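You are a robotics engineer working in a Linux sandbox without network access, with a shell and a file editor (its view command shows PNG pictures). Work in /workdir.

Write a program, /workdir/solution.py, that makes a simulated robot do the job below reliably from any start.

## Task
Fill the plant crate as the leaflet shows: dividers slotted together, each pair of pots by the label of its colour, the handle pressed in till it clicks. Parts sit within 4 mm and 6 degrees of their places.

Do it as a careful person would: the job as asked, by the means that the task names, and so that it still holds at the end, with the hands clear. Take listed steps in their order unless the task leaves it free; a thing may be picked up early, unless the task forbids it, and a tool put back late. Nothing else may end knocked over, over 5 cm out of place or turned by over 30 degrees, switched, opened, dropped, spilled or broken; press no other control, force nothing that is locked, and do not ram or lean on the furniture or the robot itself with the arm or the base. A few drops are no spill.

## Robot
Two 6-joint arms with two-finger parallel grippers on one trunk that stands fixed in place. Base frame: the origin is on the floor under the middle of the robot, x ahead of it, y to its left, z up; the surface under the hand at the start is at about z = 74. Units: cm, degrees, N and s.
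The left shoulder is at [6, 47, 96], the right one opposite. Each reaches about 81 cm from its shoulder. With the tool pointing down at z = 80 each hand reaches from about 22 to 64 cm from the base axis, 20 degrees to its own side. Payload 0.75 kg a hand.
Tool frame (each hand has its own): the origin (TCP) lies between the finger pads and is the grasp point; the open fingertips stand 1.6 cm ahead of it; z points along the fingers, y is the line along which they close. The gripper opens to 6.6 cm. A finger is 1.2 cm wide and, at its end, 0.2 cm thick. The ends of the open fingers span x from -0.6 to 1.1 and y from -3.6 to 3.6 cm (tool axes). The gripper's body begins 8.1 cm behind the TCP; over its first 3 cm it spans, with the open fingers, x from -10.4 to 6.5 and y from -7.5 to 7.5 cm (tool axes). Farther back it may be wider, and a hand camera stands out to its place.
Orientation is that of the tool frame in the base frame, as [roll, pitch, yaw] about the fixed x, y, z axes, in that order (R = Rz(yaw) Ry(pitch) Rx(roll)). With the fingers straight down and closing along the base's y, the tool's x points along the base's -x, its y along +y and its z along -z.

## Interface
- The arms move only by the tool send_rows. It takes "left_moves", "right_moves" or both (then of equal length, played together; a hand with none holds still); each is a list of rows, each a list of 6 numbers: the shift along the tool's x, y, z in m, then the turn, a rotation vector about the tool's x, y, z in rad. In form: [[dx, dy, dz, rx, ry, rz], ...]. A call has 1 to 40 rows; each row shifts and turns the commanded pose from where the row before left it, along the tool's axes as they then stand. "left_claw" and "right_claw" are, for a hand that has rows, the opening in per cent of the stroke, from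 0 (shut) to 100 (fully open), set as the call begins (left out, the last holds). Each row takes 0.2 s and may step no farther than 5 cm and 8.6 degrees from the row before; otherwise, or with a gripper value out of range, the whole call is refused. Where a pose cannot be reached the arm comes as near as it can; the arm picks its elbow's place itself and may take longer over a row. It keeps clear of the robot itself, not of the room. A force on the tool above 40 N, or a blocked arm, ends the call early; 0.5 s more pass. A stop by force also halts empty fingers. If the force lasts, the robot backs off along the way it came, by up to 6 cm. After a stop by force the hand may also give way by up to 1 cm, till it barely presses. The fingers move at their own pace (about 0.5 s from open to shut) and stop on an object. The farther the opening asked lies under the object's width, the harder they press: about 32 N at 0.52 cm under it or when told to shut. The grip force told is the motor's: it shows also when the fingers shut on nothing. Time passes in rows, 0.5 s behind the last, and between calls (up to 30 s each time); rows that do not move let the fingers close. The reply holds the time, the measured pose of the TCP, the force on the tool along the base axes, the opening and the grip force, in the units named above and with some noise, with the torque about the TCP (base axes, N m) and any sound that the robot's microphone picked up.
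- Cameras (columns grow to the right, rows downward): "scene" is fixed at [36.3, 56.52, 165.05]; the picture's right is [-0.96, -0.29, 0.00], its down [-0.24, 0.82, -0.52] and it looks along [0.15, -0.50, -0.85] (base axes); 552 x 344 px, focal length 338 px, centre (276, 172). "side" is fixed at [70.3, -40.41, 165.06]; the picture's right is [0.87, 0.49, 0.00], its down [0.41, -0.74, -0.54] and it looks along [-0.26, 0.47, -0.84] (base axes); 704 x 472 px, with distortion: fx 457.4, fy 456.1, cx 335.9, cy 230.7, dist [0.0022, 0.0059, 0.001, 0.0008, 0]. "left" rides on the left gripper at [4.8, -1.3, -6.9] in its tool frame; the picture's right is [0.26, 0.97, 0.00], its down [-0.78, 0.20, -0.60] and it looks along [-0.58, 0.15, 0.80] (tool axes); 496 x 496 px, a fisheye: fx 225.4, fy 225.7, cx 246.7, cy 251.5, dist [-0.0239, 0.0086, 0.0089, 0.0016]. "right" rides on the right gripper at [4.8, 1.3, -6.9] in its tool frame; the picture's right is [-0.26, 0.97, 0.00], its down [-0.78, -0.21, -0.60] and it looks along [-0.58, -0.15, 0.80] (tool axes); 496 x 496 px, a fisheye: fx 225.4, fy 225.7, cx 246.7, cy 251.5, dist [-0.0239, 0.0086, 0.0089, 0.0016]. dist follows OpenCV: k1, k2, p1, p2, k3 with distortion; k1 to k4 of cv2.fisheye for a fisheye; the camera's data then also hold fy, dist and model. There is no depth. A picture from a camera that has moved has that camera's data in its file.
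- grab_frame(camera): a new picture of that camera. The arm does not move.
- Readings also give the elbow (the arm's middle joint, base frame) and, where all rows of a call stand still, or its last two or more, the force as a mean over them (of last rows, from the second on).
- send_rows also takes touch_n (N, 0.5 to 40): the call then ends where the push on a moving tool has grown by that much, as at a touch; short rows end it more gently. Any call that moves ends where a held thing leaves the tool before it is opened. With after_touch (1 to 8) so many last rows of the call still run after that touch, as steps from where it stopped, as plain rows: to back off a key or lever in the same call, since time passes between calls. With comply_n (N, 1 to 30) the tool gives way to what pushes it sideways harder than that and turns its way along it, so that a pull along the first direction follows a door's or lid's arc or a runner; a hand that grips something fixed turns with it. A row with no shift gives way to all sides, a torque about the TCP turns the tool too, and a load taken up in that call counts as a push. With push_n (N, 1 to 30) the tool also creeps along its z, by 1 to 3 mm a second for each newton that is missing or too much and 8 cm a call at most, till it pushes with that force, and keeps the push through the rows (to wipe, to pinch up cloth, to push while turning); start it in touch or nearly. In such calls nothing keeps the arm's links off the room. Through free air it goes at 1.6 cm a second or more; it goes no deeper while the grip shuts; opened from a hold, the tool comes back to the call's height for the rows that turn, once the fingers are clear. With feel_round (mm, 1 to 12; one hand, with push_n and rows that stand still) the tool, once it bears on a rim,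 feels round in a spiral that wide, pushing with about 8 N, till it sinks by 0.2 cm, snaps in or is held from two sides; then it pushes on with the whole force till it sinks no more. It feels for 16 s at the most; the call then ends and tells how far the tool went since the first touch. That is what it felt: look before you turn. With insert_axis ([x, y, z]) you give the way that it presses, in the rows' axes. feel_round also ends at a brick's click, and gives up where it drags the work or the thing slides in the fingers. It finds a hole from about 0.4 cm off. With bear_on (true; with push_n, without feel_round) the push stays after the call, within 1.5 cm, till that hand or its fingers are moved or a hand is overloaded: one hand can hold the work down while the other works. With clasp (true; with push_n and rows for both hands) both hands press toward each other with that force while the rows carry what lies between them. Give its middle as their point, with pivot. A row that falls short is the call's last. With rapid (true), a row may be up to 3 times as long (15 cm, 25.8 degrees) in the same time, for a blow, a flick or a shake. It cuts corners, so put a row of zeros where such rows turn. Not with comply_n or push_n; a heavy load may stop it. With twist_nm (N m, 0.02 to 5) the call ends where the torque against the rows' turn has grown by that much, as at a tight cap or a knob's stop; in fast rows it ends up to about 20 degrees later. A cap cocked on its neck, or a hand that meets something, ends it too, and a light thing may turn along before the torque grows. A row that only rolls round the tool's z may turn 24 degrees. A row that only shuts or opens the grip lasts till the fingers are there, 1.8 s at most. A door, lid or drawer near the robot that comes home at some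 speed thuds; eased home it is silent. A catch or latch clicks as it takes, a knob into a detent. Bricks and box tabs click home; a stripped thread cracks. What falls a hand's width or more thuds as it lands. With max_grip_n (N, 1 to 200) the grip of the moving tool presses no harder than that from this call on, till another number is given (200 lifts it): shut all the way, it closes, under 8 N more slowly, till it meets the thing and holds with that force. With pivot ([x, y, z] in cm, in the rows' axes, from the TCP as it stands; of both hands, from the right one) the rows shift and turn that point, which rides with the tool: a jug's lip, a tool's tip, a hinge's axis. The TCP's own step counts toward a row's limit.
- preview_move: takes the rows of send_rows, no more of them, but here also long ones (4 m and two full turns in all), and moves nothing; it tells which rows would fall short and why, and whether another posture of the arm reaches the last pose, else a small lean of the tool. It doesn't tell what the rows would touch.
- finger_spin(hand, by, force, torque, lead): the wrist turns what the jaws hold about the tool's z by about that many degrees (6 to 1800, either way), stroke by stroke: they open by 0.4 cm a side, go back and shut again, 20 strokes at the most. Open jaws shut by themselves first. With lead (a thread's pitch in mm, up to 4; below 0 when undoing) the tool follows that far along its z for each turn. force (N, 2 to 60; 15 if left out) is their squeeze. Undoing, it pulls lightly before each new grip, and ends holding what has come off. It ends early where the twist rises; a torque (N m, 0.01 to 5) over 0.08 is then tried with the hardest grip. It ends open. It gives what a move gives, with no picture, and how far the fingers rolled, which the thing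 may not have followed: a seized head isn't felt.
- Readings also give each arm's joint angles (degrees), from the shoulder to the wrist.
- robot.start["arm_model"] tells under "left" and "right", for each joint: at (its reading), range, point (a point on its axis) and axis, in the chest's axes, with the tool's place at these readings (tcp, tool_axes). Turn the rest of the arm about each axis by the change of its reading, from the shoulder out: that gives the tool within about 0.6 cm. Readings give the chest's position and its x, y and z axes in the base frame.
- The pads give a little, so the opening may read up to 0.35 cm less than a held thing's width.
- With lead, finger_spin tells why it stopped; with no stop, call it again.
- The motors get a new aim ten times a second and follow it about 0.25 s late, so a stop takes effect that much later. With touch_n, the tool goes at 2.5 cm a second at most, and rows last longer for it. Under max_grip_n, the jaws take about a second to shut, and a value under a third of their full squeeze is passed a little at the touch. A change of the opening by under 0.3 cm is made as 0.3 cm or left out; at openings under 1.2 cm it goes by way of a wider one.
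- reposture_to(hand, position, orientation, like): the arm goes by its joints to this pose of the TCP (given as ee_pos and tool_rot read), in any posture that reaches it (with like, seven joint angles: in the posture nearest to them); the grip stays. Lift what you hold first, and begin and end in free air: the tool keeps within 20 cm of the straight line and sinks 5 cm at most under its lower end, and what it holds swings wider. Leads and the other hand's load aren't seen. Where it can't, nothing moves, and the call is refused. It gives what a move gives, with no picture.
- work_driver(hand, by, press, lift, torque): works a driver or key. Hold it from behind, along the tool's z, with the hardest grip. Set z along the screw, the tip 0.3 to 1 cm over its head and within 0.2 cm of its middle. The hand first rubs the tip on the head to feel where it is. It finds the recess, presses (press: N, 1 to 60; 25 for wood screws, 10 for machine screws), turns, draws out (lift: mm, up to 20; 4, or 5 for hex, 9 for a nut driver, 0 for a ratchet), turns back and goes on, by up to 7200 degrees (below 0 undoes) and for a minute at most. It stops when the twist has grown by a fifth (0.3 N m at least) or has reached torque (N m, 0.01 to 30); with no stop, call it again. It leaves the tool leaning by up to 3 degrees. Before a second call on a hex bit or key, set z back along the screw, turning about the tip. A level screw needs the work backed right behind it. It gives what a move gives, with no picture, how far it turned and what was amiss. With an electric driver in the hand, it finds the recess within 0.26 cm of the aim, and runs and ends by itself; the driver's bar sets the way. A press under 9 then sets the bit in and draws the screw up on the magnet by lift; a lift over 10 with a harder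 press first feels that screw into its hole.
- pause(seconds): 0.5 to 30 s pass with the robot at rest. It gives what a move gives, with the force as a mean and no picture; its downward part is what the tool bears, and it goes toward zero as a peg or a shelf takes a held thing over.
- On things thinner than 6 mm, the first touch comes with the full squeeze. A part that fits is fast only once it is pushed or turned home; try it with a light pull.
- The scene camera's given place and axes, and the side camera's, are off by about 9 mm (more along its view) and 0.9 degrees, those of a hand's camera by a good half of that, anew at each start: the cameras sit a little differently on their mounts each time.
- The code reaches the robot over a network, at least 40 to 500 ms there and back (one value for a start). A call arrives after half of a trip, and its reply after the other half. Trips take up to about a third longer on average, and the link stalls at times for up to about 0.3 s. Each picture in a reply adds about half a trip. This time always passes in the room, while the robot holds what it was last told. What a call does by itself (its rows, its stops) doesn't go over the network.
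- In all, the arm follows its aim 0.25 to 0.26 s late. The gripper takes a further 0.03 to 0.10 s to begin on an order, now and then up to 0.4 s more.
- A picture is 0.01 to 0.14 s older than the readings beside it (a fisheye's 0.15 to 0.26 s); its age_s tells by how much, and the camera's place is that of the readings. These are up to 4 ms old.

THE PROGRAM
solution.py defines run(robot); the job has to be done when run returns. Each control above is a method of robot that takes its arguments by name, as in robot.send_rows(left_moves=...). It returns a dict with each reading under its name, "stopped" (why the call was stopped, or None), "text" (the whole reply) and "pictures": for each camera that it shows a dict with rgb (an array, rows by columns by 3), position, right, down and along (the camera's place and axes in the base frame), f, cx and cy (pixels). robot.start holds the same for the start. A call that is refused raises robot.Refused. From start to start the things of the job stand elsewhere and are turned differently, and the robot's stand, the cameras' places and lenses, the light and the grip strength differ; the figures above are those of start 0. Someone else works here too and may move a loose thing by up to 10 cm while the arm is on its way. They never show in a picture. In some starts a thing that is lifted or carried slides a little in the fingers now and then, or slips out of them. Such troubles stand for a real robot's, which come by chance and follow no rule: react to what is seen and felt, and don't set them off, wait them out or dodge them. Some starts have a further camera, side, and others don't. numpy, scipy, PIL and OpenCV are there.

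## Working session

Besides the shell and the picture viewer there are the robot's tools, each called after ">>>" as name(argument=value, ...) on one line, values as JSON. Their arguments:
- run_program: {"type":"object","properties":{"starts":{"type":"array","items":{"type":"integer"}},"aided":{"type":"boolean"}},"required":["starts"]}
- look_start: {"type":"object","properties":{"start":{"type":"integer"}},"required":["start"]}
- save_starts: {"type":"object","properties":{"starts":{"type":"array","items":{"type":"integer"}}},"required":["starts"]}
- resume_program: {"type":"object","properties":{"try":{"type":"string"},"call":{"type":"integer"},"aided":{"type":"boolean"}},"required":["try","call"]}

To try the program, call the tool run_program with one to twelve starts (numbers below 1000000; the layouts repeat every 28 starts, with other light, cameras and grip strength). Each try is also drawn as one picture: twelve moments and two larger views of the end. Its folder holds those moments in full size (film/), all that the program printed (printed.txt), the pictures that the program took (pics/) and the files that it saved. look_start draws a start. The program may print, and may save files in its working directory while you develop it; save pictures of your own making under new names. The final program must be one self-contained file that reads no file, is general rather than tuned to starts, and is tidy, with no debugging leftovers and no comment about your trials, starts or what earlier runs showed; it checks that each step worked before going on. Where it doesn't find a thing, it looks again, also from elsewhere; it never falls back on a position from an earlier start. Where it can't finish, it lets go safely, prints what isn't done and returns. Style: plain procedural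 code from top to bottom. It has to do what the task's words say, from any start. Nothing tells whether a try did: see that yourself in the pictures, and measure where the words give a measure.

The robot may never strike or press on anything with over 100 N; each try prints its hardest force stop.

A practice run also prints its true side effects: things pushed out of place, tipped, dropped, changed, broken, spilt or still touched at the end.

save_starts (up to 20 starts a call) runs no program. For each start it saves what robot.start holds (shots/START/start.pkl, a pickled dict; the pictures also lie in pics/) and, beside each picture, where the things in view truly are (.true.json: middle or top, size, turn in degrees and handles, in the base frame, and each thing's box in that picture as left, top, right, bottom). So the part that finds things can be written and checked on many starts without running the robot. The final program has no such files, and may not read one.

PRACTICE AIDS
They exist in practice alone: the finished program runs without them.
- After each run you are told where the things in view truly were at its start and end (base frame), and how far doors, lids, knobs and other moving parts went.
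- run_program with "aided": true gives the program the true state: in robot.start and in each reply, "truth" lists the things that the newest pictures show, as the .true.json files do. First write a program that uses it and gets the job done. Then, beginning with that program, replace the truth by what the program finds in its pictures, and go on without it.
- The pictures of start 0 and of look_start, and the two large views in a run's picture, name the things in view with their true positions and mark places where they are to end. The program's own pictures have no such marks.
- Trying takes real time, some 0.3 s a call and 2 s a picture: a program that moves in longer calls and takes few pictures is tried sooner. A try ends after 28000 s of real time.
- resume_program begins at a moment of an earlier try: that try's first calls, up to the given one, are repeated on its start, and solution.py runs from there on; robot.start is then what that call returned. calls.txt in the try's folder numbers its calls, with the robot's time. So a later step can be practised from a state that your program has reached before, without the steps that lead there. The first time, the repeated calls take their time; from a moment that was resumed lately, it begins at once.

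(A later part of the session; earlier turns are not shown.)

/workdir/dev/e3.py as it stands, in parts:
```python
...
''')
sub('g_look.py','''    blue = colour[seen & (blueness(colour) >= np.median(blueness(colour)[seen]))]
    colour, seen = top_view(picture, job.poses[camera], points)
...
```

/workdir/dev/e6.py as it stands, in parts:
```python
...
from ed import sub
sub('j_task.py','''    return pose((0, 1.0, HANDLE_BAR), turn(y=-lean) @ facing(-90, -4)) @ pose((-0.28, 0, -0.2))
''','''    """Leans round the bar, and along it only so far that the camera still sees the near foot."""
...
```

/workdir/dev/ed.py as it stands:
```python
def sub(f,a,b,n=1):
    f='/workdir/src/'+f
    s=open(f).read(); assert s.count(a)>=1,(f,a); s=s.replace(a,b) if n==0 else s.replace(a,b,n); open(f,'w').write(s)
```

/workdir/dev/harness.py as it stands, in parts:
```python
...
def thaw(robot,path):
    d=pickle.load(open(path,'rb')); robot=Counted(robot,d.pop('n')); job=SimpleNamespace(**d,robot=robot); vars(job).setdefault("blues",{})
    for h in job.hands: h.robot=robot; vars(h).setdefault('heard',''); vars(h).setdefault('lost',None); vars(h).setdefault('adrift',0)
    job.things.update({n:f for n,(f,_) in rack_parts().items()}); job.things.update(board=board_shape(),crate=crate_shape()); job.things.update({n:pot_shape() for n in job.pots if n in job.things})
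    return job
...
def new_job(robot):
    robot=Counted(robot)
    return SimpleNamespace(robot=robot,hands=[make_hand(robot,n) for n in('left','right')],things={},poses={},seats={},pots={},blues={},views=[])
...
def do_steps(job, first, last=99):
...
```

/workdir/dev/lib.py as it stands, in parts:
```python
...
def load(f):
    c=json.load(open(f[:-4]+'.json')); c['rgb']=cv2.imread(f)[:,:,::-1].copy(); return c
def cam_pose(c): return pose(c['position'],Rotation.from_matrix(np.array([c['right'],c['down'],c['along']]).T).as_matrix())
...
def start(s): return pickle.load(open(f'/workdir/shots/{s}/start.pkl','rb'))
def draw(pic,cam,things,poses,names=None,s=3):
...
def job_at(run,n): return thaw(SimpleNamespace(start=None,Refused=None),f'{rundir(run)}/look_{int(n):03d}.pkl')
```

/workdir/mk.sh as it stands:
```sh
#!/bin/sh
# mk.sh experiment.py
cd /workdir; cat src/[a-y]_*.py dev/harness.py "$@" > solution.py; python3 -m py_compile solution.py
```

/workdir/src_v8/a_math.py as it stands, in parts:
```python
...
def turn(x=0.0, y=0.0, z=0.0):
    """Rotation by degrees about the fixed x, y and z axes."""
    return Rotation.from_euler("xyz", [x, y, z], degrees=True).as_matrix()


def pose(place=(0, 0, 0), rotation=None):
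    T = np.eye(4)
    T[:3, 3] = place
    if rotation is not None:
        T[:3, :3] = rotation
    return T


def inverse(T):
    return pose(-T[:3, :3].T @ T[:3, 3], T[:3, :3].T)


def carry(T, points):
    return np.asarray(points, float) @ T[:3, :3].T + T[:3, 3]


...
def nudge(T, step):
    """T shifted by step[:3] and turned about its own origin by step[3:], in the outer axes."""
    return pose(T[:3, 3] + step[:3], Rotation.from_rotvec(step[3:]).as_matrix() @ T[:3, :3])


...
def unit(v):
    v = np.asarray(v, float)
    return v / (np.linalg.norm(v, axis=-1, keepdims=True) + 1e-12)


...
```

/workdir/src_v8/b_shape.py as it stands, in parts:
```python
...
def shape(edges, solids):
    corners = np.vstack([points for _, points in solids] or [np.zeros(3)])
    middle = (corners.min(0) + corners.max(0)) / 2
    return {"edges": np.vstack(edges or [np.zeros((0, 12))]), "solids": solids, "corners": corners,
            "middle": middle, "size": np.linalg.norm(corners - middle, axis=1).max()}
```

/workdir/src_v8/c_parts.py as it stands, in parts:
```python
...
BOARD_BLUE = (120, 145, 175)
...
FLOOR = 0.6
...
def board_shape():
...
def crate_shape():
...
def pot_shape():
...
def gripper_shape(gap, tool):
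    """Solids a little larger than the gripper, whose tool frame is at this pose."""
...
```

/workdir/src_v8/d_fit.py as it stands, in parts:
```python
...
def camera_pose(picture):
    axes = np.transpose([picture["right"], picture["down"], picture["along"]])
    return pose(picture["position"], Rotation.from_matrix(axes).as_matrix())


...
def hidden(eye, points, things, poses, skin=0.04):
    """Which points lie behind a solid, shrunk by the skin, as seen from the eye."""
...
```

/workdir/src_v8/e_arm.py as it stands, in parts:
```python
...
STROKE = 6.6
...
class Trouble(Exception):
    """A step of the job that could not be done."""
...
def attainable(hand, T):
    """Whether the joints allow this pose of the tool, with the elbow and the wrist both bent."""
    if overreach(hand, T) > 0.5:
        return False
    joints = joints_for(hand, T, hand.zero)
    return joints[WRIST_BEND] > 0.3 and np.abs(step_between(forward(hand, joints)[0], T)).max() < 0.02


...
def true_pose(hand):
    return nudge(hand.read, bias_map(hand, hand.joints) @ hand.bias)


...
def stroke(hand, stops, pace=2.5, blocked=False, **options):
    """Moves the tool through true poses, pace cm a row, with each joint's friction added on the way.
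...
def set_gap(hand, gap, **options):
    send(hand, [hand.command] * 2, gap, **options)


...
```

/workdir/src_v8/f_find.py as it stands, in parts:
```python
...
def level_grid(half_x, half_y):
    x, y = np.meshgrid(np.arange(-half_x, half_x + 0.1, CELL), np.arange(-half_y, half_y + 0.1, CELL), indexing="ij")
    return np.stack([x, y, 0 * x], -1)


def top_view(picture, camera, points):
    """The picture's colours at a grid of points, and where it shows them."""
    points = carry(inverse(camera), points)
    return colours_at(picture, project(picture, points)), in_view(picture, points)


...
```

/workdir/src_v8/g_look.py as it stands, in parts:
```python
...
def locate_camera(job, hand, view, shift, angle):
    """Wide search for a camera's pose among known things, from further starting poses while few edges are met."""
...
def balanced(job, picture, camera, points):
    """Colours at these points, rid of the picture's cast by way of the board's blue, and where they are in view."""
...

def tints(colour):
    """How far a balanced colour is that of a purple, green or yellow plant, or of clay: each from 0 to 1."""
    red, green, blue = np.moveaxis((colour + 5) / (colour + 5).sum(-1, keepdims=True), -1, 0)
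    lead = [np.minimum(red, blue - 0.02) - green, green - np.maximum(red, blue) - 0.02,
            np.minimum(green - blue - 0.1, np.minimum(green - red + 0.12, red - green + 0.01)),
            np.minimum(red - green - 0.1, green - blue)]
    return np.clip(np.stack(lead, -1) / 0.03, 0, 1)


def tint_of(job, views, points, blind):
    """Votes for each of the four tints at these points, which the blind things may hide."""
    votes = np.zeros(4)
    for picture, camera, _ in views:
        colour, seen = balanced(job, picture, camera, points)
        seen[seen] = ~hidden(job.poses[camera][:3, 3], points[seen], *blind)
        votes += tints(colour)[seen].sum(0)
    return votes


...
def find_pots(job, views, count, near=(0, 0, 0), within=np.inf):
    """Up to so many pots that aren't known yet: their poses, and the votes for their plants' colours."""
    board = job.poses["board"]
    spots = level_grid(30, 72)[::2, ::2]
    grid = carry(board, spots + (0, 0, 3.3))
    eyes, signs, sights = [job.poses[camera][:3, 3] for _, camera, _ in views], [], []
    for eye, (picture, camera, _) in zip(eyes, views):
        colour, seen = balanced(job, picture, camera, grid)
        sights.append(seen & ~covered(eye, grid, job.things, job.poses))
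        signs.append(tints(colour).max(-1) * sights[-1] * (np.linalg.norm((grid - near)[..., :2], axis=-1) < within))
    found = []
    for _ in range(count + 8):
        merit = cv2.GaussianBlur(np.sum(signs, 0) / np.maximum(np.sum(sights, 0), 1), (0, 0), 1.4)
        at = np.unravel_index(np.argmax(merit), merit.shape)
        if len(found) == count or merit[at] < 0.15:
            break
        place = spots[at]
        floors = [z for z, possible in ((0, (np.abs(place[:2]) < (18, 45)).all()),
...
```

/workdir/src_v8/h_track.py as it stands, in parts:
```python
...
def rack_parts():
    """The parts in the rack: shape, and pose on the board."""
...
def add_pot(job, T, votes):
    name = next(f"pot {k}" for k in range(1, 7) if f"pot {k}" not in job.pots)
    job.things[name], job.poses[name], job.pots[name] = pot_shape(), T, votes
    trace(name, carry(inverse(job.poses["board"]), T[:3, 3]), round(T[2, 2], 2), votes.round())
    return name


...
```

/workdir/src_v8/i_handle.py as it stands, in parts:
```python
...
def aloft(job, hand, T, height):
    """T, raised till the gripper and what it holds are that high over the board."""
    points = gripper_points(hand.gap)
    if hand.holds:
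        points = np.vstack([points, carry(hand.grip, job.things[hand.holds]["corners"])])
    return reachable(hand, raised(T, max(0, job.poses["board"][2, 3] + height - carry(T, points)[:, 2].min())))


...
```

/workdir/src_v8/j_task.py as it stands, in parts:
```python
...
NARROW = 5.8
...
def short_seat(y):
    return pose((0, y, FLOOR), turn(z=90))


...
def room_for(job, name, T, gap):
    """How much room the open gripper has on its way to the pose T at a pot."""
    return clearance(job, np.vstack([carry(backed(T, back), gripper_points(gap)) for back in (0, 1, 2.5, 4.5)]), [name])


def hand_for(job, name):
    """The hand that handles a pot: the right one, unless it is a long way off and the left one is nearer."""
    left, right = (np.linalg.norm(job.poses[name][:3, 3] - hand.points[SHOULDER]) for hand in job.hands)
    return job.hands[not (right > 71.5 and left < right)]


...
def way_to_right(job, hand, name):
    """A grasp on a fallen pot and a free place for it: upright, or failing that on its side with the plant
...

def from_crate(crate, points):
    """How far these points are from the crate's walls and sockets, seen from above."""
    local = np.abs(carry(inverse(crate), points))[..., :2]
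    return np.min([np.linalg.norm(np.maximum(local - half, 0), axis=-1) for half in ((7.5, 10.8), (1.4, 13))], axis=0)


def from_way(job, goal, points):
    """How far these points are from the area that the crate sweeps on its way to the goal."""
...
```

View /workdir/runs/055_start212/film.png

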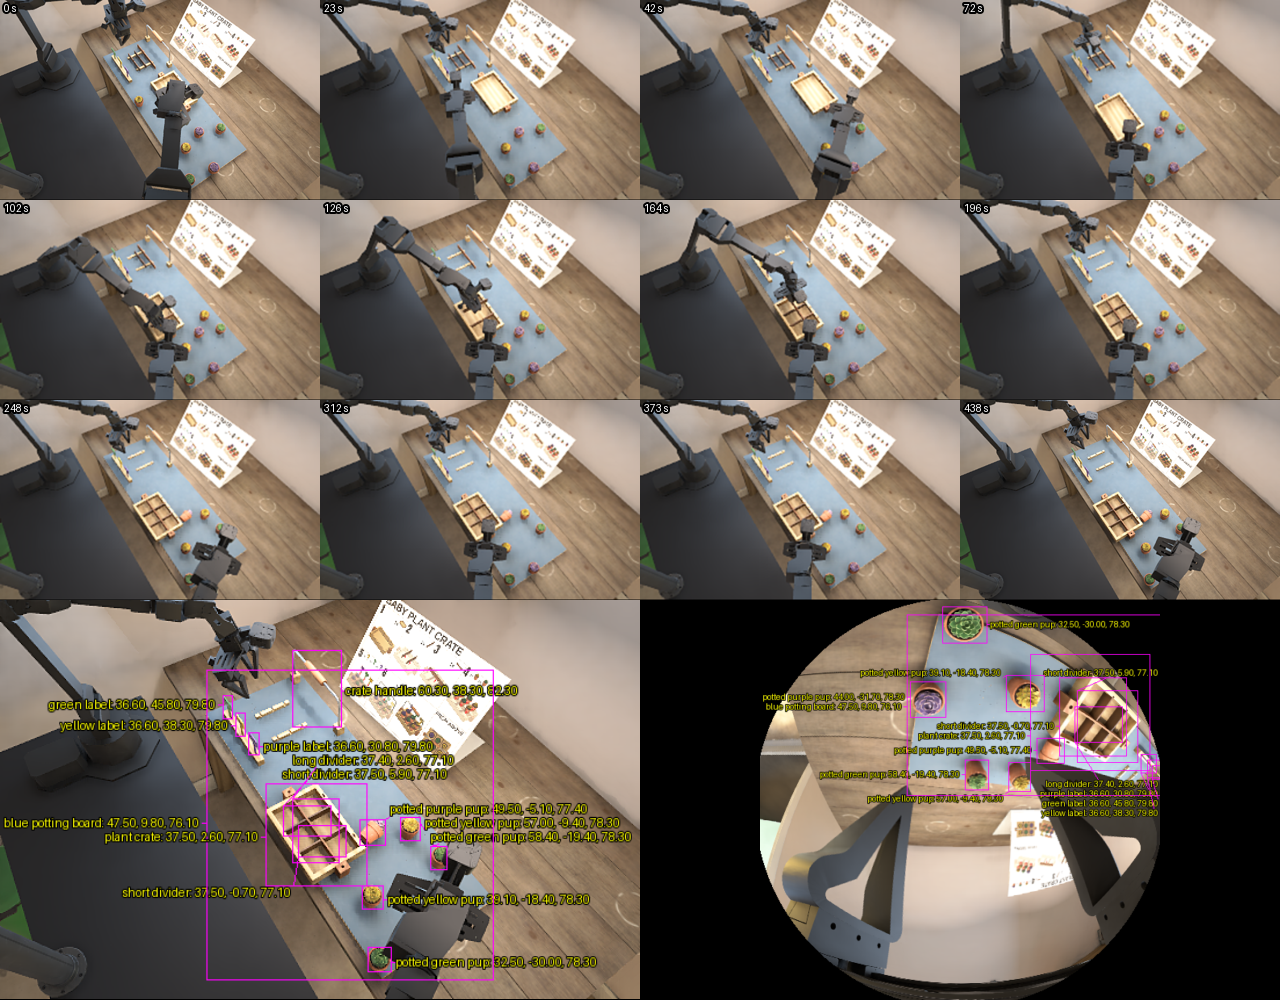

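```bash
cd /workdir/dev; cat > t_212.py <<'E'
from lib import *
import sys
print=_print
import builtins
def trace(*a,**k): builtins.print(*a,**k)
D='/workdir/runs/055_start212/pics/'
def make():
    job=SimpleNamespace(things={},poses={},seats={},pots={},blues={},views=[],hands=[])
    job.things['board'],job.poses['board']=board_shape(),pose((47.5,9.8,75.2))
    for n,(f,p) in rack_parts().items(): job.things[n],job.poses[n]=f,job.poses['board']@p
    job.things['crate'],job.poses['crate']=crate_shape(),pose((37.5,2.6,75.2))
    for n,s in (('first short divider',short_seat(-3.3)),('second short divider',short_seat(3.3)),('long divider',pose((0,0,FLOOR)))): job.seats[n]=s; job.poses[n]=job.poses['crate']@s
    for k,p in enumerate([(44,-31.7),(32.5,-30),(58.4,-19.4),(57,-9.4),(39.1,-18.4)],2):
        n=f'pot {k}'; job.things[n],job.poses[n],job.pots[n]=pot_shape(),pose((*p,75.2)),np.ones(3)
    return job
def view(job,f):
    pic=load(D+f+'.png'); cam=f.split('_')[1]
    job.poses[cam]=cam_pose(pic)
    hand=SimpleNamespace(name=cam,mount=pose((4.8,0,-6.9)))
    job.views=[(pic,cam,['board','crate']+list(job.pots))]
    job.things[cam]=gripper_shape(6.6,inverse(start_mount[cam]))
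    hand.mount=start_mount[cam]
    locate_camera(job,hand,job.views[0],2,4)
    return pic,cam
s=start(0) if os.path.exists('/workdir/shots/0') else None
start_mount={n:inverse(pose(s[n+'_ee_pos'],turn(*s[n+'_tool_rot'])))@camera_pose(s['pictures'][n]) for n in('left','right')}
if __name__=='__main__':
    ims=[]
    for f in sys.argv[1:]:
        job=make(); builtins.print('==',f); pic,cam=view(job,f)
        r=find_pots(job,job.views,1); builtins.print(len(r),job.blues)
        pts=carry(pose((49.5,-5.1,77.3)),level_grid(1,1)); col,seen=balanced(job,pic,cam,pts); builtins.print('raw',top_view(pic,job.poses[cam],pts)[0].mean((0,1)),'bal',col.mean((0,1)),tints(col).mean((0,1)))
        im=draw(pic,cam,job.things,job.poses,s=1)[::-1,::-1].copy(); ims.append(im)
    while len(ims)%3: ims.append(ims[0]*0)
    cv2.imwrite('m1.png',np.vstack([np.hstack(ims[i:i+3]) for i in range(0,len(ims),3)]))
E
python3 t_212.py 150_right 152_right 154_right 157_right 160_left 164_right
```

```text
Traceback (most recent call last):
  File "/workdir/dev/t_212.py", line 3, in <module>
    print=_print
          ^^^^^^
NameError: name '_print' is not defined. Did you mean: 'print'?
```

```bash
cd /workdir/dev; sed -i '/^print=_print/d; /^def trace/d' t_212.py; python3 t_212.py 150_right 152_right 154_right 157_right 160_left 164_right
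```

```text
== 150_right
locate right 0 0.91
0 {'right': array([195.82, 211.62, 217.45], dtype=float32)}
raw [240.9  202.34 154.97] bal [147.63 138.64 124.72] [0.   0.   0.   0.05]
== 152_right
locate right 0 0.85
0 {'right': array([208.38, 224.91, 232.83], dtype=float32)}
raw [250.7  233.5  185.92] bal [144.37 150.54 139.74] [0.   0.02 0.   0.  ]
== 154_right
locate right 0 0.86
0 {'right': array([172.92, 187.63, 194.88], dtype=float32)}
raw [0.21 0.2  0.23] bal [0.15 0.16 0.21] [0. 0. 0. 0.]
== 157_right
locate right 0 0.9
0 {'right': array([187.47, 202.77, 210.13], dtype=float32)}
raw [247.7  211.46 166.73] bal [158.56 151.21 138.86] [0.   0.   0.   0.01]
== 160_left
locate left 0 0.72
0 {'left': array([197.2 , 224.87, 243.56], dtype=float32)}
raw [124.54 117.69 115.68] bal [75.78 75.89 83.11] [0. 0. 0. 0.]
== 164_right
locate right 0 0.88
0 {'right': array([193.17, 208.38, 216.94], dtype=float32)}
raw [249.42 217.34 174.05] bal [154.94 151.23 140.41] [0.   0.   0.   0.01]
```

View /workdir/dev/m1.png

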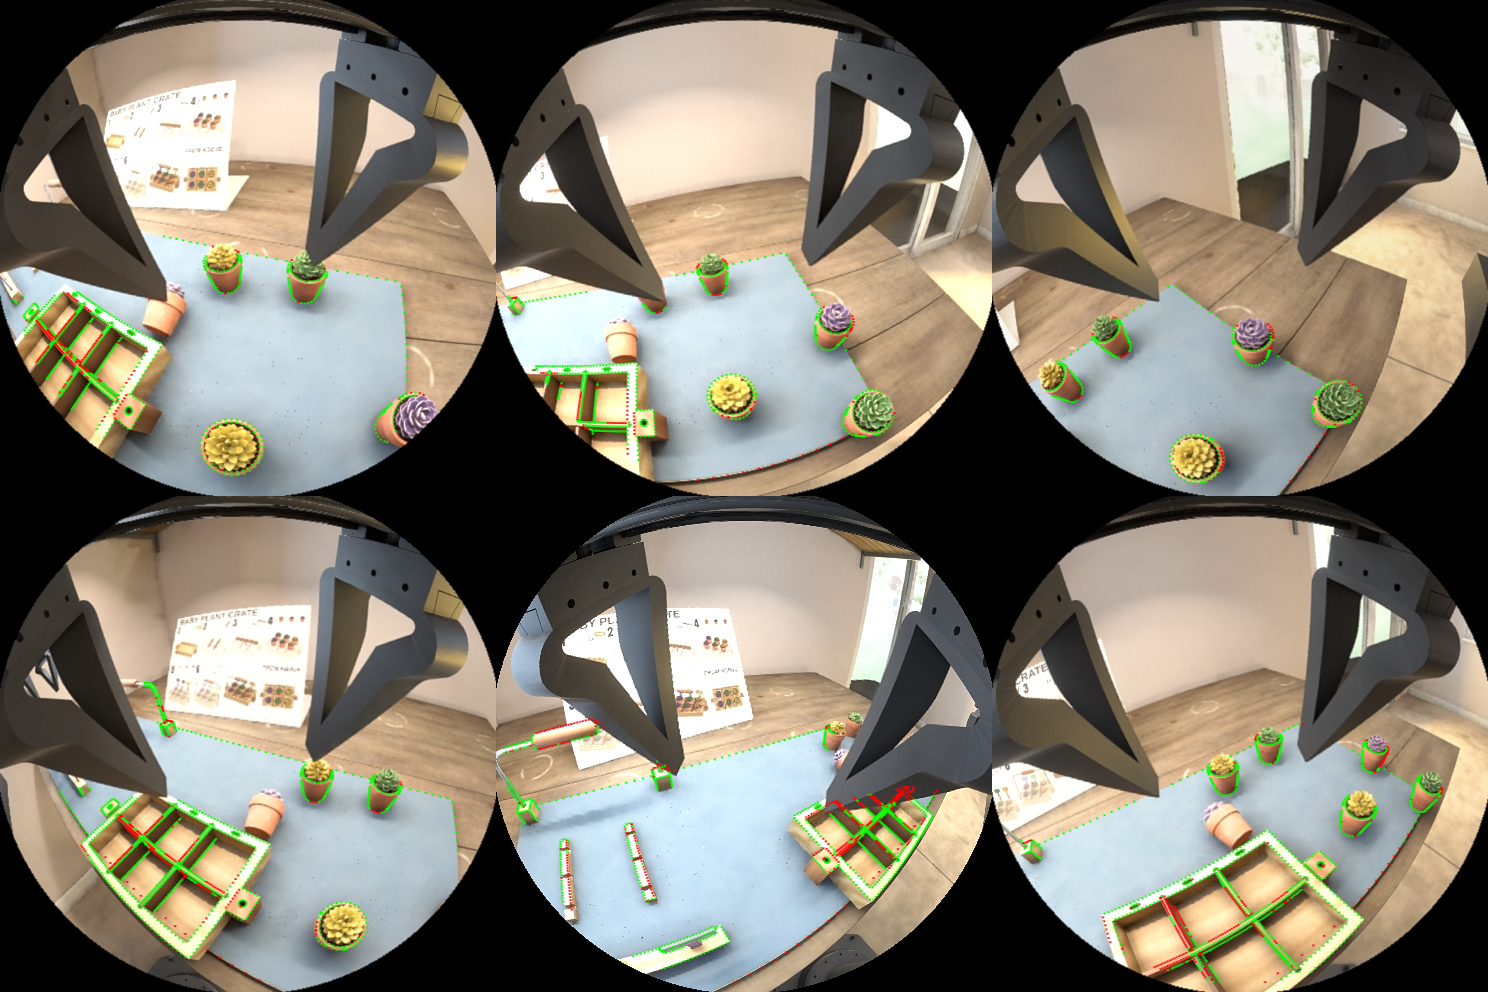

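```bash
cd /workdir/dev; grep -n "tints(\|balanced(\|from_crate(" ../src/*.py | cut -c1-150; python3 - <<'E'
from ed import sub
fc='''def from_crate(crate, points):
    """How far these points are from the crate's walls and sockets, seen from above."""
    local = np.abs(carry(inverse(crate), points))[..., :2]
    return np.min([np.linalg.norm(np.maximum(local - half, 0), axis=-1) for half in ((7.5, 10.8), (1.4, 13))], axis=0)


'''
sub('j_task.py',fc,'')
sub('g_look.py','''def tints(colour):
    """How far a balanced colour is that of a purple, green or yellow plant, or of clay: each from 0 to 1."""
    red, green, blue = np.moveaxis((colour + 5) / (colour + 5).sum(-1, keepdims=True), -1, 0)
''',fc+'''def against_board(job, eye, points):
    """Which of these points have the bare board behind them."""
    board, rays = job.poses["board"], points - eye
    behind = eye + rays * ((board[:3, 3] - eye) @ board[:3, 2] / np.minimum(rays @ board[:3, 2], -0.1))[..., None]
    inside = (np.abs(carry(inverse(board), behind)[..., :2]) < (15, 42)).all(-1)
    return inside & (from_crate(job.poses["crate"], behind) > 0.5)


def tints(job, picture, camera, points):
    """How far these points show a purple, green or yellow plant, or clay: each from 0 to 1; and where they are
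    in view. Clay that the light has bleached is told only against the board."""
    colour, seen = balanced(job, picture, camera, points)
    red, green, blue = np.moveaxis((colour + 5) / (colour + 5).sum(-1, keepdims=True), -1, 0)
    bleached = (colour[..., 0] > 1.1 * BOARD_BLUE[0]) & against_board(job, job.poses[camera][:3, 3], points)
''')
sub('g_look.py','''            np.minimum(red - green - 0.1, green - blue)]
    return np.clip(np.stack(lead, -1) / 0.03, 0, 1)
''','''            np.where(bleached, red - blue + 0.03, np.minimum(red - green - 0.1, green - blue))]
    return np.clip(np.stack(lead, -1) / 0.03, 0, 1), seen
''')
sub('g_look.py','''        colour, seen = balanced(job, picture, camera, points)
        seen[seen] = ~hidden(job.poses[camera][:3, 3], points[seen], *blind)
        votes += tints(colour)[seen].sum(0)''','''        tint, seen = tints(job, picture, camera, points)
        seen[seen] = ~hidden(job.poses[camera][:3, 3], points[seen], *blind)
        votes += tint[seen].sum(0)''')
sub('g_look.py','''        colour, seen = balanced(job, picture, camera, grid)
''','''        tint, seen = tints(job, picture, camera, grid)
''')
sub('g_look.py','signs.append(tints(colour).max(-1) *','signs.append(tint.max(-1) *')
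E
sed -i 's/,tints(col).mean((0,1))//' t_212.py
python3 t_212.py 150_right 152_right 154_right 157_right 160_left 164_right 167_left 171_right
```

```text
../src/g_look.py:122:def balanced(job, picture, camera, points):
../src/g_look.py:155:def tints(colour):
../src/g_look.py:168:        colour, seen = balanced(job, picture, camera, points)
../src/g_look.py:170:        votes += tints(colour)[seen].sum(0)
../src/g_look.py:174:def pot_tints(job, views, T):
../src/g_look.py:190:        colour, seen = balanced(job, picture, camera, grid)
../src/g_look.py:192:        signs.append(tints(colour).max(-1) * sights[-1] * (np.linalg.norm((grid - near)[..., :2], axis=-1) < within))
../src/g_look.py:208:        votes, clay = pot_tints(job, views, T)
../src/h_track.py:167:            votes = pot_tints(job, job.views, T)[0]
../src/i_handle.py:171:    room = from_crate(job.poses["crate"], spots) if goal is None else from_way(job, goal, spots) - 1
../src/j_task.py:93:    gap, options = NARROW if from_crate(job.poses["crate"], job.poses[name][:3, 3]) < 1 else STROKE, []
../src/j_task.py:250:def from_crate(crate, points):
../src/j_task.py:260:    return np.min([from_crate(crate, points) for crate in way], axis=0)
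../src/j_task.py:284:                if cost < best[0] and from_crate(crate, rack).min() > 1.0:
../src/k_run.py:56:        floor = job.poses["board"][2, 3] + RIM * (from_crate(job.poses["crate"], corners).min() == 0)
== 150_right
locate right 0 0.91
  pot? [ -1. -17.] 0.3 0.79 [  1.15 -14.91   2.02] 0.9 0.18
1 {'right': array([195.82, 211.62, 217.45], dtype=float32)}
raw [240.9  202.34 154.97] bal [147.63 138.64 124.72]
== 152_right
locate right 0 0.85
  pot? [  1. -16.] 0.56 0.72 [  1.21 -14.92   2.02] 0.72 0.18
1 {'right': array([208.38, 224.91, 232.83], dtype=float32)}
raw [250.7  233.5  185.92] bal [144.37 150.54 139.74]
== 154_right
locate right 0 0.86
0 {'right': array([172.92, 187.63, 194.88], dtype=float32)}
raw [0.21 0.2  0.23] bal [0.15 0.16 0.21]
== 157_right
locate right 0 0.9
  pot? [  1. -15.] 0.79 0.77 [  1.27 -14.95   2.02] 0.99 0.18
1 {'right': array([187.47, 202.77, 210.13], dtype=float32)}
raw [247.7  211.46 166.73] bal [158.56 151.21 138.86]
== 160_left
locate left 0 0.72
0 {'left': array([197.2 , 224.87, 243.56], dtype=float32)}
raw [124.54 117.69 115.68] bal [75.78 75.89 83.11]
== 164_right
locate right 0 0.88
  pot? [  1. -15.] 0.72 0.72 [  1.24 -15.06   2.03] 0.96 0.18
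1 {'right': array([193.17, 208.38, 216.94], dtype=float32)}
raw [249.42 217.34 174.05] bal [154.94 151.23 140.41]
== 167_left
locate left 0 0.74
0 {'left': array([196.7, 224. , 243. ], dtype=float32)}
raw [0.37 0.19 0.19] bal [0.23 0.12 0.14]
== 171_right
locate right 0 0.9
0 {'right': array([183.32, 198.2 , 200.85], dtype=float32)}
raw [120.62  95.86  74.65] bal [78.96 70.13 65.04]
```

```bash
cd /workdir/dev; cat > t_fp.py <<'E'
import lib
from lib import *
import sys
from multiprocessing import Pool
real=lib.against_board
def one(f):
    job=thaw(SimpleNamespace(start=None,Refused=None),f)
    if len(job.pots)<6 or not job.views: return None
    out=[]
    for ab in (lambda job,eye,p:np.zeros(p.shape[:-1],bool),real):
        lib.against_board=ab; log=[]; lib.trace=lambda *a,**k:log.append(a)
        t=time.time(); r=find_pots(job,job.views,1); out.append((len(r),len(log),time.time()-t,log[-1][1:] if r else None))
    return f,out
if __name__=='__main__':
    files=sorted(f for p in sys.argv[2:] for f in glob.glob(f'/workdir/runs/{p}_*/look_*.pkl'))[::int(sys.argv[1])]
    with Pool(2) as P: R=[r for r in P.map(one,files,4) if r]
    for f,(a,b) in R:
        if a[0]!=b[0] or a[0]: print(f[14:],a[0],b[0],a[3],b[3])
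    print(len(R),'found',[sum(o[k][0] for _,o in R) for k in (0,1)],'candidates',[sum(o[k][1] for _,o in R) for k in (0,1)],'time',[round(sum(o[k][2] for _,o in R)) for k in (0,1)])
E
cat > t_212b.py <<'E'
from t_212 import *
real=job_at('054_204',150)
job=make(); job.hands=real.hands
for h in job.hands: h.holds=None
view(job,'157_right'); T,v=find_pots(job,job.views,1)[0]; name=add_pot(job,T,v); h=hand_for(job,name)
w=way_to_right(job,h,name); print(h.name,w and ((T@w[0]).round(2),w[1].round(2),room_for(job,name,T@w[0],NARROW)))
E
python3 t_212b.py; OMP_NUM_THREADS=1 timeout 540 python3 t_fp.py 7 050 051 054
```

```text
050_start100/look_031.pkl 1 1 (array([ -1., -32.]), np.float64(0.37), np.float64(0.97), array([  2.46, -31.07,   2.19]), np.float64(0.99), np.float64(1.0)) (array([ -1., -32.]), np.float64(0.39), np.float64(0.97), array([  2.46, -31.07,   2.19]), np.float64(1.0), np.float64(1.0))
050_start100/look_057.pkl 1 1 (array([ -1., -32.]), np.float64(0.36), np.float64(0.93), array([  2.52, -31.12,   2.18]), np.float64(0.94), np.float64(1.0)) (array([ -1., -32.]), np.float64(0.39), np.float64(0.93), array([  2.52, -31.12,   2.18]), np.float64(0.96), np.float64(1.0))
050_start100/look_080.pkl 1 1 (array([ -1., -32.]), np.float64(0.36), np.float64(0.92), array([  2.5 , -31.15,   2.18]), np.float64(0.95), np.float64(1.0)) (array([  0., -32.]), np.float64(0.39), np.float64(0.92), array([  2.47, -31.15,   2.2 ]), np.float64(0.96), np.float64(1.0))
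050_start100/look_103.pkl 1 1 (array([ -1., -32.]), np.float64(0.33), np.float64(0.95), array([  2.54, -31.11,   2.18]), np.float64(0.91), np.float64(1.0)) (array([  0., -32.]), np.float64(0.38), np.float64(0.95), array([  2.53, -31.11,   2.19]), np.float64(0.92), np.float64(1.0))
275 found [4, 4] candidates [113, 149] time [41, 51]Traceback (most recent call last):
  File "/workdir/dev/t_212b.py", line 2, in <module>
    real=job_at('054_204',150)
  File "/workdir/dev/lib.py", line 26, in job_at
    def job_at(run,n): return thaw(SimpleNamespace(start=None,Refused=None),f'{rundir(run)}/look_{int(n):03d}.pkl')
                              ~~~~^^^^^^^^^^^^^^^^^^^^^^^^^^^^^^^^^^^^^^^^^^^^^^^^^^^^^^^^^^^^^^^^^^^^^^^^^^^^^^^^^
  File "harness", line 43, in thaw
FileNotFoundError: [Errno 2] No such file or directory: '/workdir/runs/054_start204/look_150.pkl'
```

```bash
cd /workdir/dev; N=$(grep -oP "STEP 5 long divider checkpoint \K\d+" ../runs/054_start204/log.txt); sed -i "s/'054_204',150/'054_204',$N/" t_212b.py; python3 t_212b.py; sed -i 's/if a\[0\]!=b\[0\] or a\[0\]:/if a[0]!=b[0]:/' t_fp.py; OMP_NUM_THREADS=1 timeout 570 python3 t_fp.py 1 050 051 054
```

```text
locate right 0 0.9
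  pot? [  1. -15.] 0.79 0.77 [  1.27 -14.95   2.02] 0.99 0.18
pot 1 [ -0.88 -15.22   1.62] 0.18 [8. 0. 0.]
right (array([[-0.98, -0.13,  0.16, 50.49],
       [-0.12,  0.99,  0.02, -4.93],
       [-0.17, -0.  , -0.99, 78.35],
       [ 0.  ,  0.  ,  0.  ,  1.  ]]), array([[ -0.09,   0.86,  -0.5 ,  49.1 ],
       [ -0.16,  -0.51,  -0.85, -16.34],
       [ -0.98,   0.  ,   0.18,  76.83],
       [  0.  ,   0.  ,   0.  ,   1.  ]]), np.float64(1.9801491130818705))
1936 found [20, 20] candidates [914, 1171] time [326, 388]
```

```bash
cd /workdir; grep -H "STOP.*left the tool" runs/*/log.txt | cut -c1-90; grep -c . /dev/null; for f in $(grep -l "slipped out" runs/0[45]*/log.txt); do echo == $f; grep -A14 -m1 "slipped out" $f | grep -E "^pot [0-9] \[|TROUBLE" | cut -c1-100; grep -E "^pot [0-9] \[" $f | head -6 | tr '\n' ';' | cut -c1-400; echo; done
```

```text
runs/032_start16/log.txt:  STOP 129 stopped in row 6 (right hand): the held thing left the
runs/032_start4/log.txt:  STOP 135 stopped in row 7 (right hand): the held thing left the 
runs/032_start6/log.txt:  STOP 162 stopped in row 6 (right hand): the held thing left the 
runs/032_start8/log.txt:  STOP 147 stopped in row 5 (right hand): the held thing left the 
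runs/033_start4/log.txt:  STOP 135 stopped in row 5 (right hand): the held thing left the 
runs/042_start26/log.txt:  STOP 148 stopped in row 5 (right hand): the held thing left the
runs/042_start3/log.txt:  STOP 150 stopped in row 6 (right hand): the held thing left the 
runs/042_start6/log.txt:  STOP 163 stopped in row 5 (right hand): the held thing left the 
runs/047_start55/log.txt:  STOP 135 stopped in row 6 (right hand): the held thing left the
runs/050_start100/log.txt:  STOP 134 stopped in row 6 (right hand): the held thing left th
runs/051_start123/log.txt:  STOP 120 stopped in row 5 (right hand): the held thing left th
runs/051_start126/log.txt:  STOP 174 stopped in row 6 (right hand): the held thing left th
0
== runs/042_start26/log.txt
TROUBLE 148 the pot 6 slipped out of the fingers
pot 6 [ -5.89 -31.04  -0.01] 1.0 [62.  0.  0.]
pot 1 [  6.25 -37.05   0.  ] 1.0 [ 0. 87.  0.];pot 2 [-10.47  -3.49  -0.02] 1.0 [  0. 100.   0.];pot 3 [  7.27 -28.14  -0.04] 1.0 [128.   0.   0.];pot 4 [-12.97 -24.05  -0.01] 1.0 [ 0.  0. 59.];pot 5 [-13.06 -36.95   0.01] 1.0 [ 0.  0. 91.];pot 6 [ -1.84 -43.03   0.43] 0.18 [19.  0.  0.];

== runs/042_start3/log.txt
TROUBLE 150 the pot 3 slipped out of the fingers
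pot 3 [ 11.92 -29.23   0.02] 1.0 [ 0. 92.  0.]
pot 1 [  4.07 -28.54  -0.  ] 1.0 [71.  0.  0.];pot 2 [ -1.3  -38.15  -0.01] 1.0 [ 0. 86.  0.];pot 3 [ 11.89 -28.97  -0.  ] 1.0 [ 0. 85.  0.];pot 4 [ 10.47 -41.93  -0.01] 1.0 [77.  0.  0.];pot 5 [-12.25 -20.69   0.  ] 1.0 [ 0.  0. 89.];pot 6 [-11.16 -32.29   0.02] 1.0 [ 0.  0. 90.];

== runs/042_start6/log.txt
TROUBLE 163 the pot 1 slipped out of the fingers
pot 1 [  4.5  -19.89   0.01] 1.0 [ 0. 94.  0.]
pot 1 [  4.54 -19.95   0.  ] 1.0 [  0. 170.   0.];pot 2 [  2.15 -34.15   0.  ] 1.0 [71.  0.  0.];pot 3 [ -3.41 -41.97  -0.01] 1.0 [59.  0.  0.];pot 4 [ 12.64 -32.56   0.02] 1.0 [  0. 170.   0.];pot 5 [ -8.67 -24.71  -0.  ] 1.0 [ 0.  0. 88.];pot 6 [-15.76 -16.31  -0.03] 1.0 [ 0.  0. 66.];

== runs/047_start55/log.txt
TROUBLE 135 the pot 2 slipped out of the fingers
pot 2 [ 25.18 -55.2    0.41] 0.18 [1. 0. 0.]
TROUBLE 137 a pot lies where the hand can't stand it up
pot 2 [ 20.84 -55.83   0.43] 0.18 [84.  0.  0.]
pot 1 [ -4.48 -28.41   0.  ] 1.0 [ 0.  0. 85.];pot 2 [ 13.23 -35.08   0.  ] 1.0 [85.  0.  0.];pot 3 [  0.14 -39.12   0.  ] 1.0 [81.  0.  0.];pot 4 [-8.19 -9.84  0.01] 1.0 [  0. 124.   0.];pot 5 [ 12.33 -27.28   0.02] 1.0 [ 0. 86.  0.];pot 6 [-15.03 -38.47   0.  ] 1.0 [ 0.  0. 93.];

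== runs/050_start100/log.txt
TROUBLE 134 the pot 2 slipped out of the fingers
pot 2 [  1.87 -29.96   1.64] 0.18 [65.  0.  0.]
pot 1 [ -8.38 -28.21  -0.01] 1.0 [ 0.  0. 81.];pot 2 [  1.22 -25.32   0.01] 1.0 [79.  0.  0.];pot 3 [-13.78   3.97   0.06] 1.0 [ 0.  0. 95.];pot 4 [ -3.41 -41.62  -0.  ] 1.0 [21.  0.  0.];pot 5 [ 10.94 -29.28  -0.01] 1.0 [ 0. 53.  0.];pot 6 [-15.13 -39.74   0.  ] 1.0 [ 0. 93.  0.];

== runs/051_start123/log.txt
TROUBLE 120 the pot 4 slipped out of the fingers
pot 4 [  8.68 -37.29   1.63] 0.18 [56.  0.  0.]
pot 4 [ 12.74 -37.28   0.01] 1.0 [90.  0.  0.]
pot 1 [  7.75 -18.03   0.  ] 1.0 [  0.   0. 156.];pot 2 [-14.17  -0.29   0.01] 1.0 [  0. 126.   0.];pot 3 [-10.57 -12.5   -0.  ] 1.0 [ 0.  0. 93.];pot 4 [  8.36 -35.75   0.04] 1.0 [102.   0.   0.];pot 5 [ 14.84 -28.74  -0.01] 1.0 [ 0. 91.  0.];pot 6 [-14.09 -28.82   0.04] 1.0 [89.  0.  0.];

== runs/051_start126/log.txt
TROUBLE 174 the pot 6 slipped out of the fingers
pot 6 [  3.64 -37.79   1.64] 0.18 [0. 0. 6.]
TROUBLE 178 a pot lies where the hand can't stand it up
pot 1 [-12.85 -26.98  -0.01] 1.0 [81.  0.  0.];pot 2 [ 10.74 -39.17  -0.  ] 1.0 [ 0.  0. 80.];pot 3 [  3.24 -24.85  -0.  ] 1.0 [83.  0.  0.];pot 4 [-11.46 -16.76   0.02] 1.0 [ 0. 92.  0.];pot 5 [ 11.41 -30.66   0.01] 1.0 [ 0. 90.  0.];pot 6 [ -6.48 -43.27   0.43] 0.18 [ 0.  0. 14.];
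```

```bash
cd /workdir; cat > dev/x20.py <<'E'

_travel=travel
import sys
RND=np.random.default_rng(); DROPPED=set()
def travel(job,hand,stops,*a,**k):
    f=sys._getframe(1)
    if f.f_code.co_name=='plant_pot' and hand.holds and f.f_locals['index'] not in DROPPED:
        DROPPED.add(f.f_locals['index']); T=true_pose(hand); name=hand.holds
        way=unit((job.poses['crate']-T)[:3,3]*(1,1,0))
        for _ in range(30):
            ang=RND.uniform(0,6.28); P=nudge(T,np.r_[way*RND.uniform(0,10),np.radians(RND.uniform(18,42))*np.array([np.cos(ang),np.sin(ang),0])])
            P=aloft(job,hand,P,7)
            if attainable(hand,P) and from_crate(job.poses['crate'],P[:3,3])>2 and carry(inverse(job.poses['board']),P[:3,3])[0]>-11:
                stroke(hand,[aloft(job,hand,T,7),P],3); hand.holds=None; set_gap(hand,STROKE); hand.lost=name
                print('DROP',name,carry(inverse(job.poses['board']),P[:3,3]))
                raise Trouble('test drop')
    return _travel(job,hand,stops,*a,**k)
def run(robot):
    do_steps(new_job(robot),0,13)
E
./mk.sh dev/x20.py
```

```text
(no output)
```

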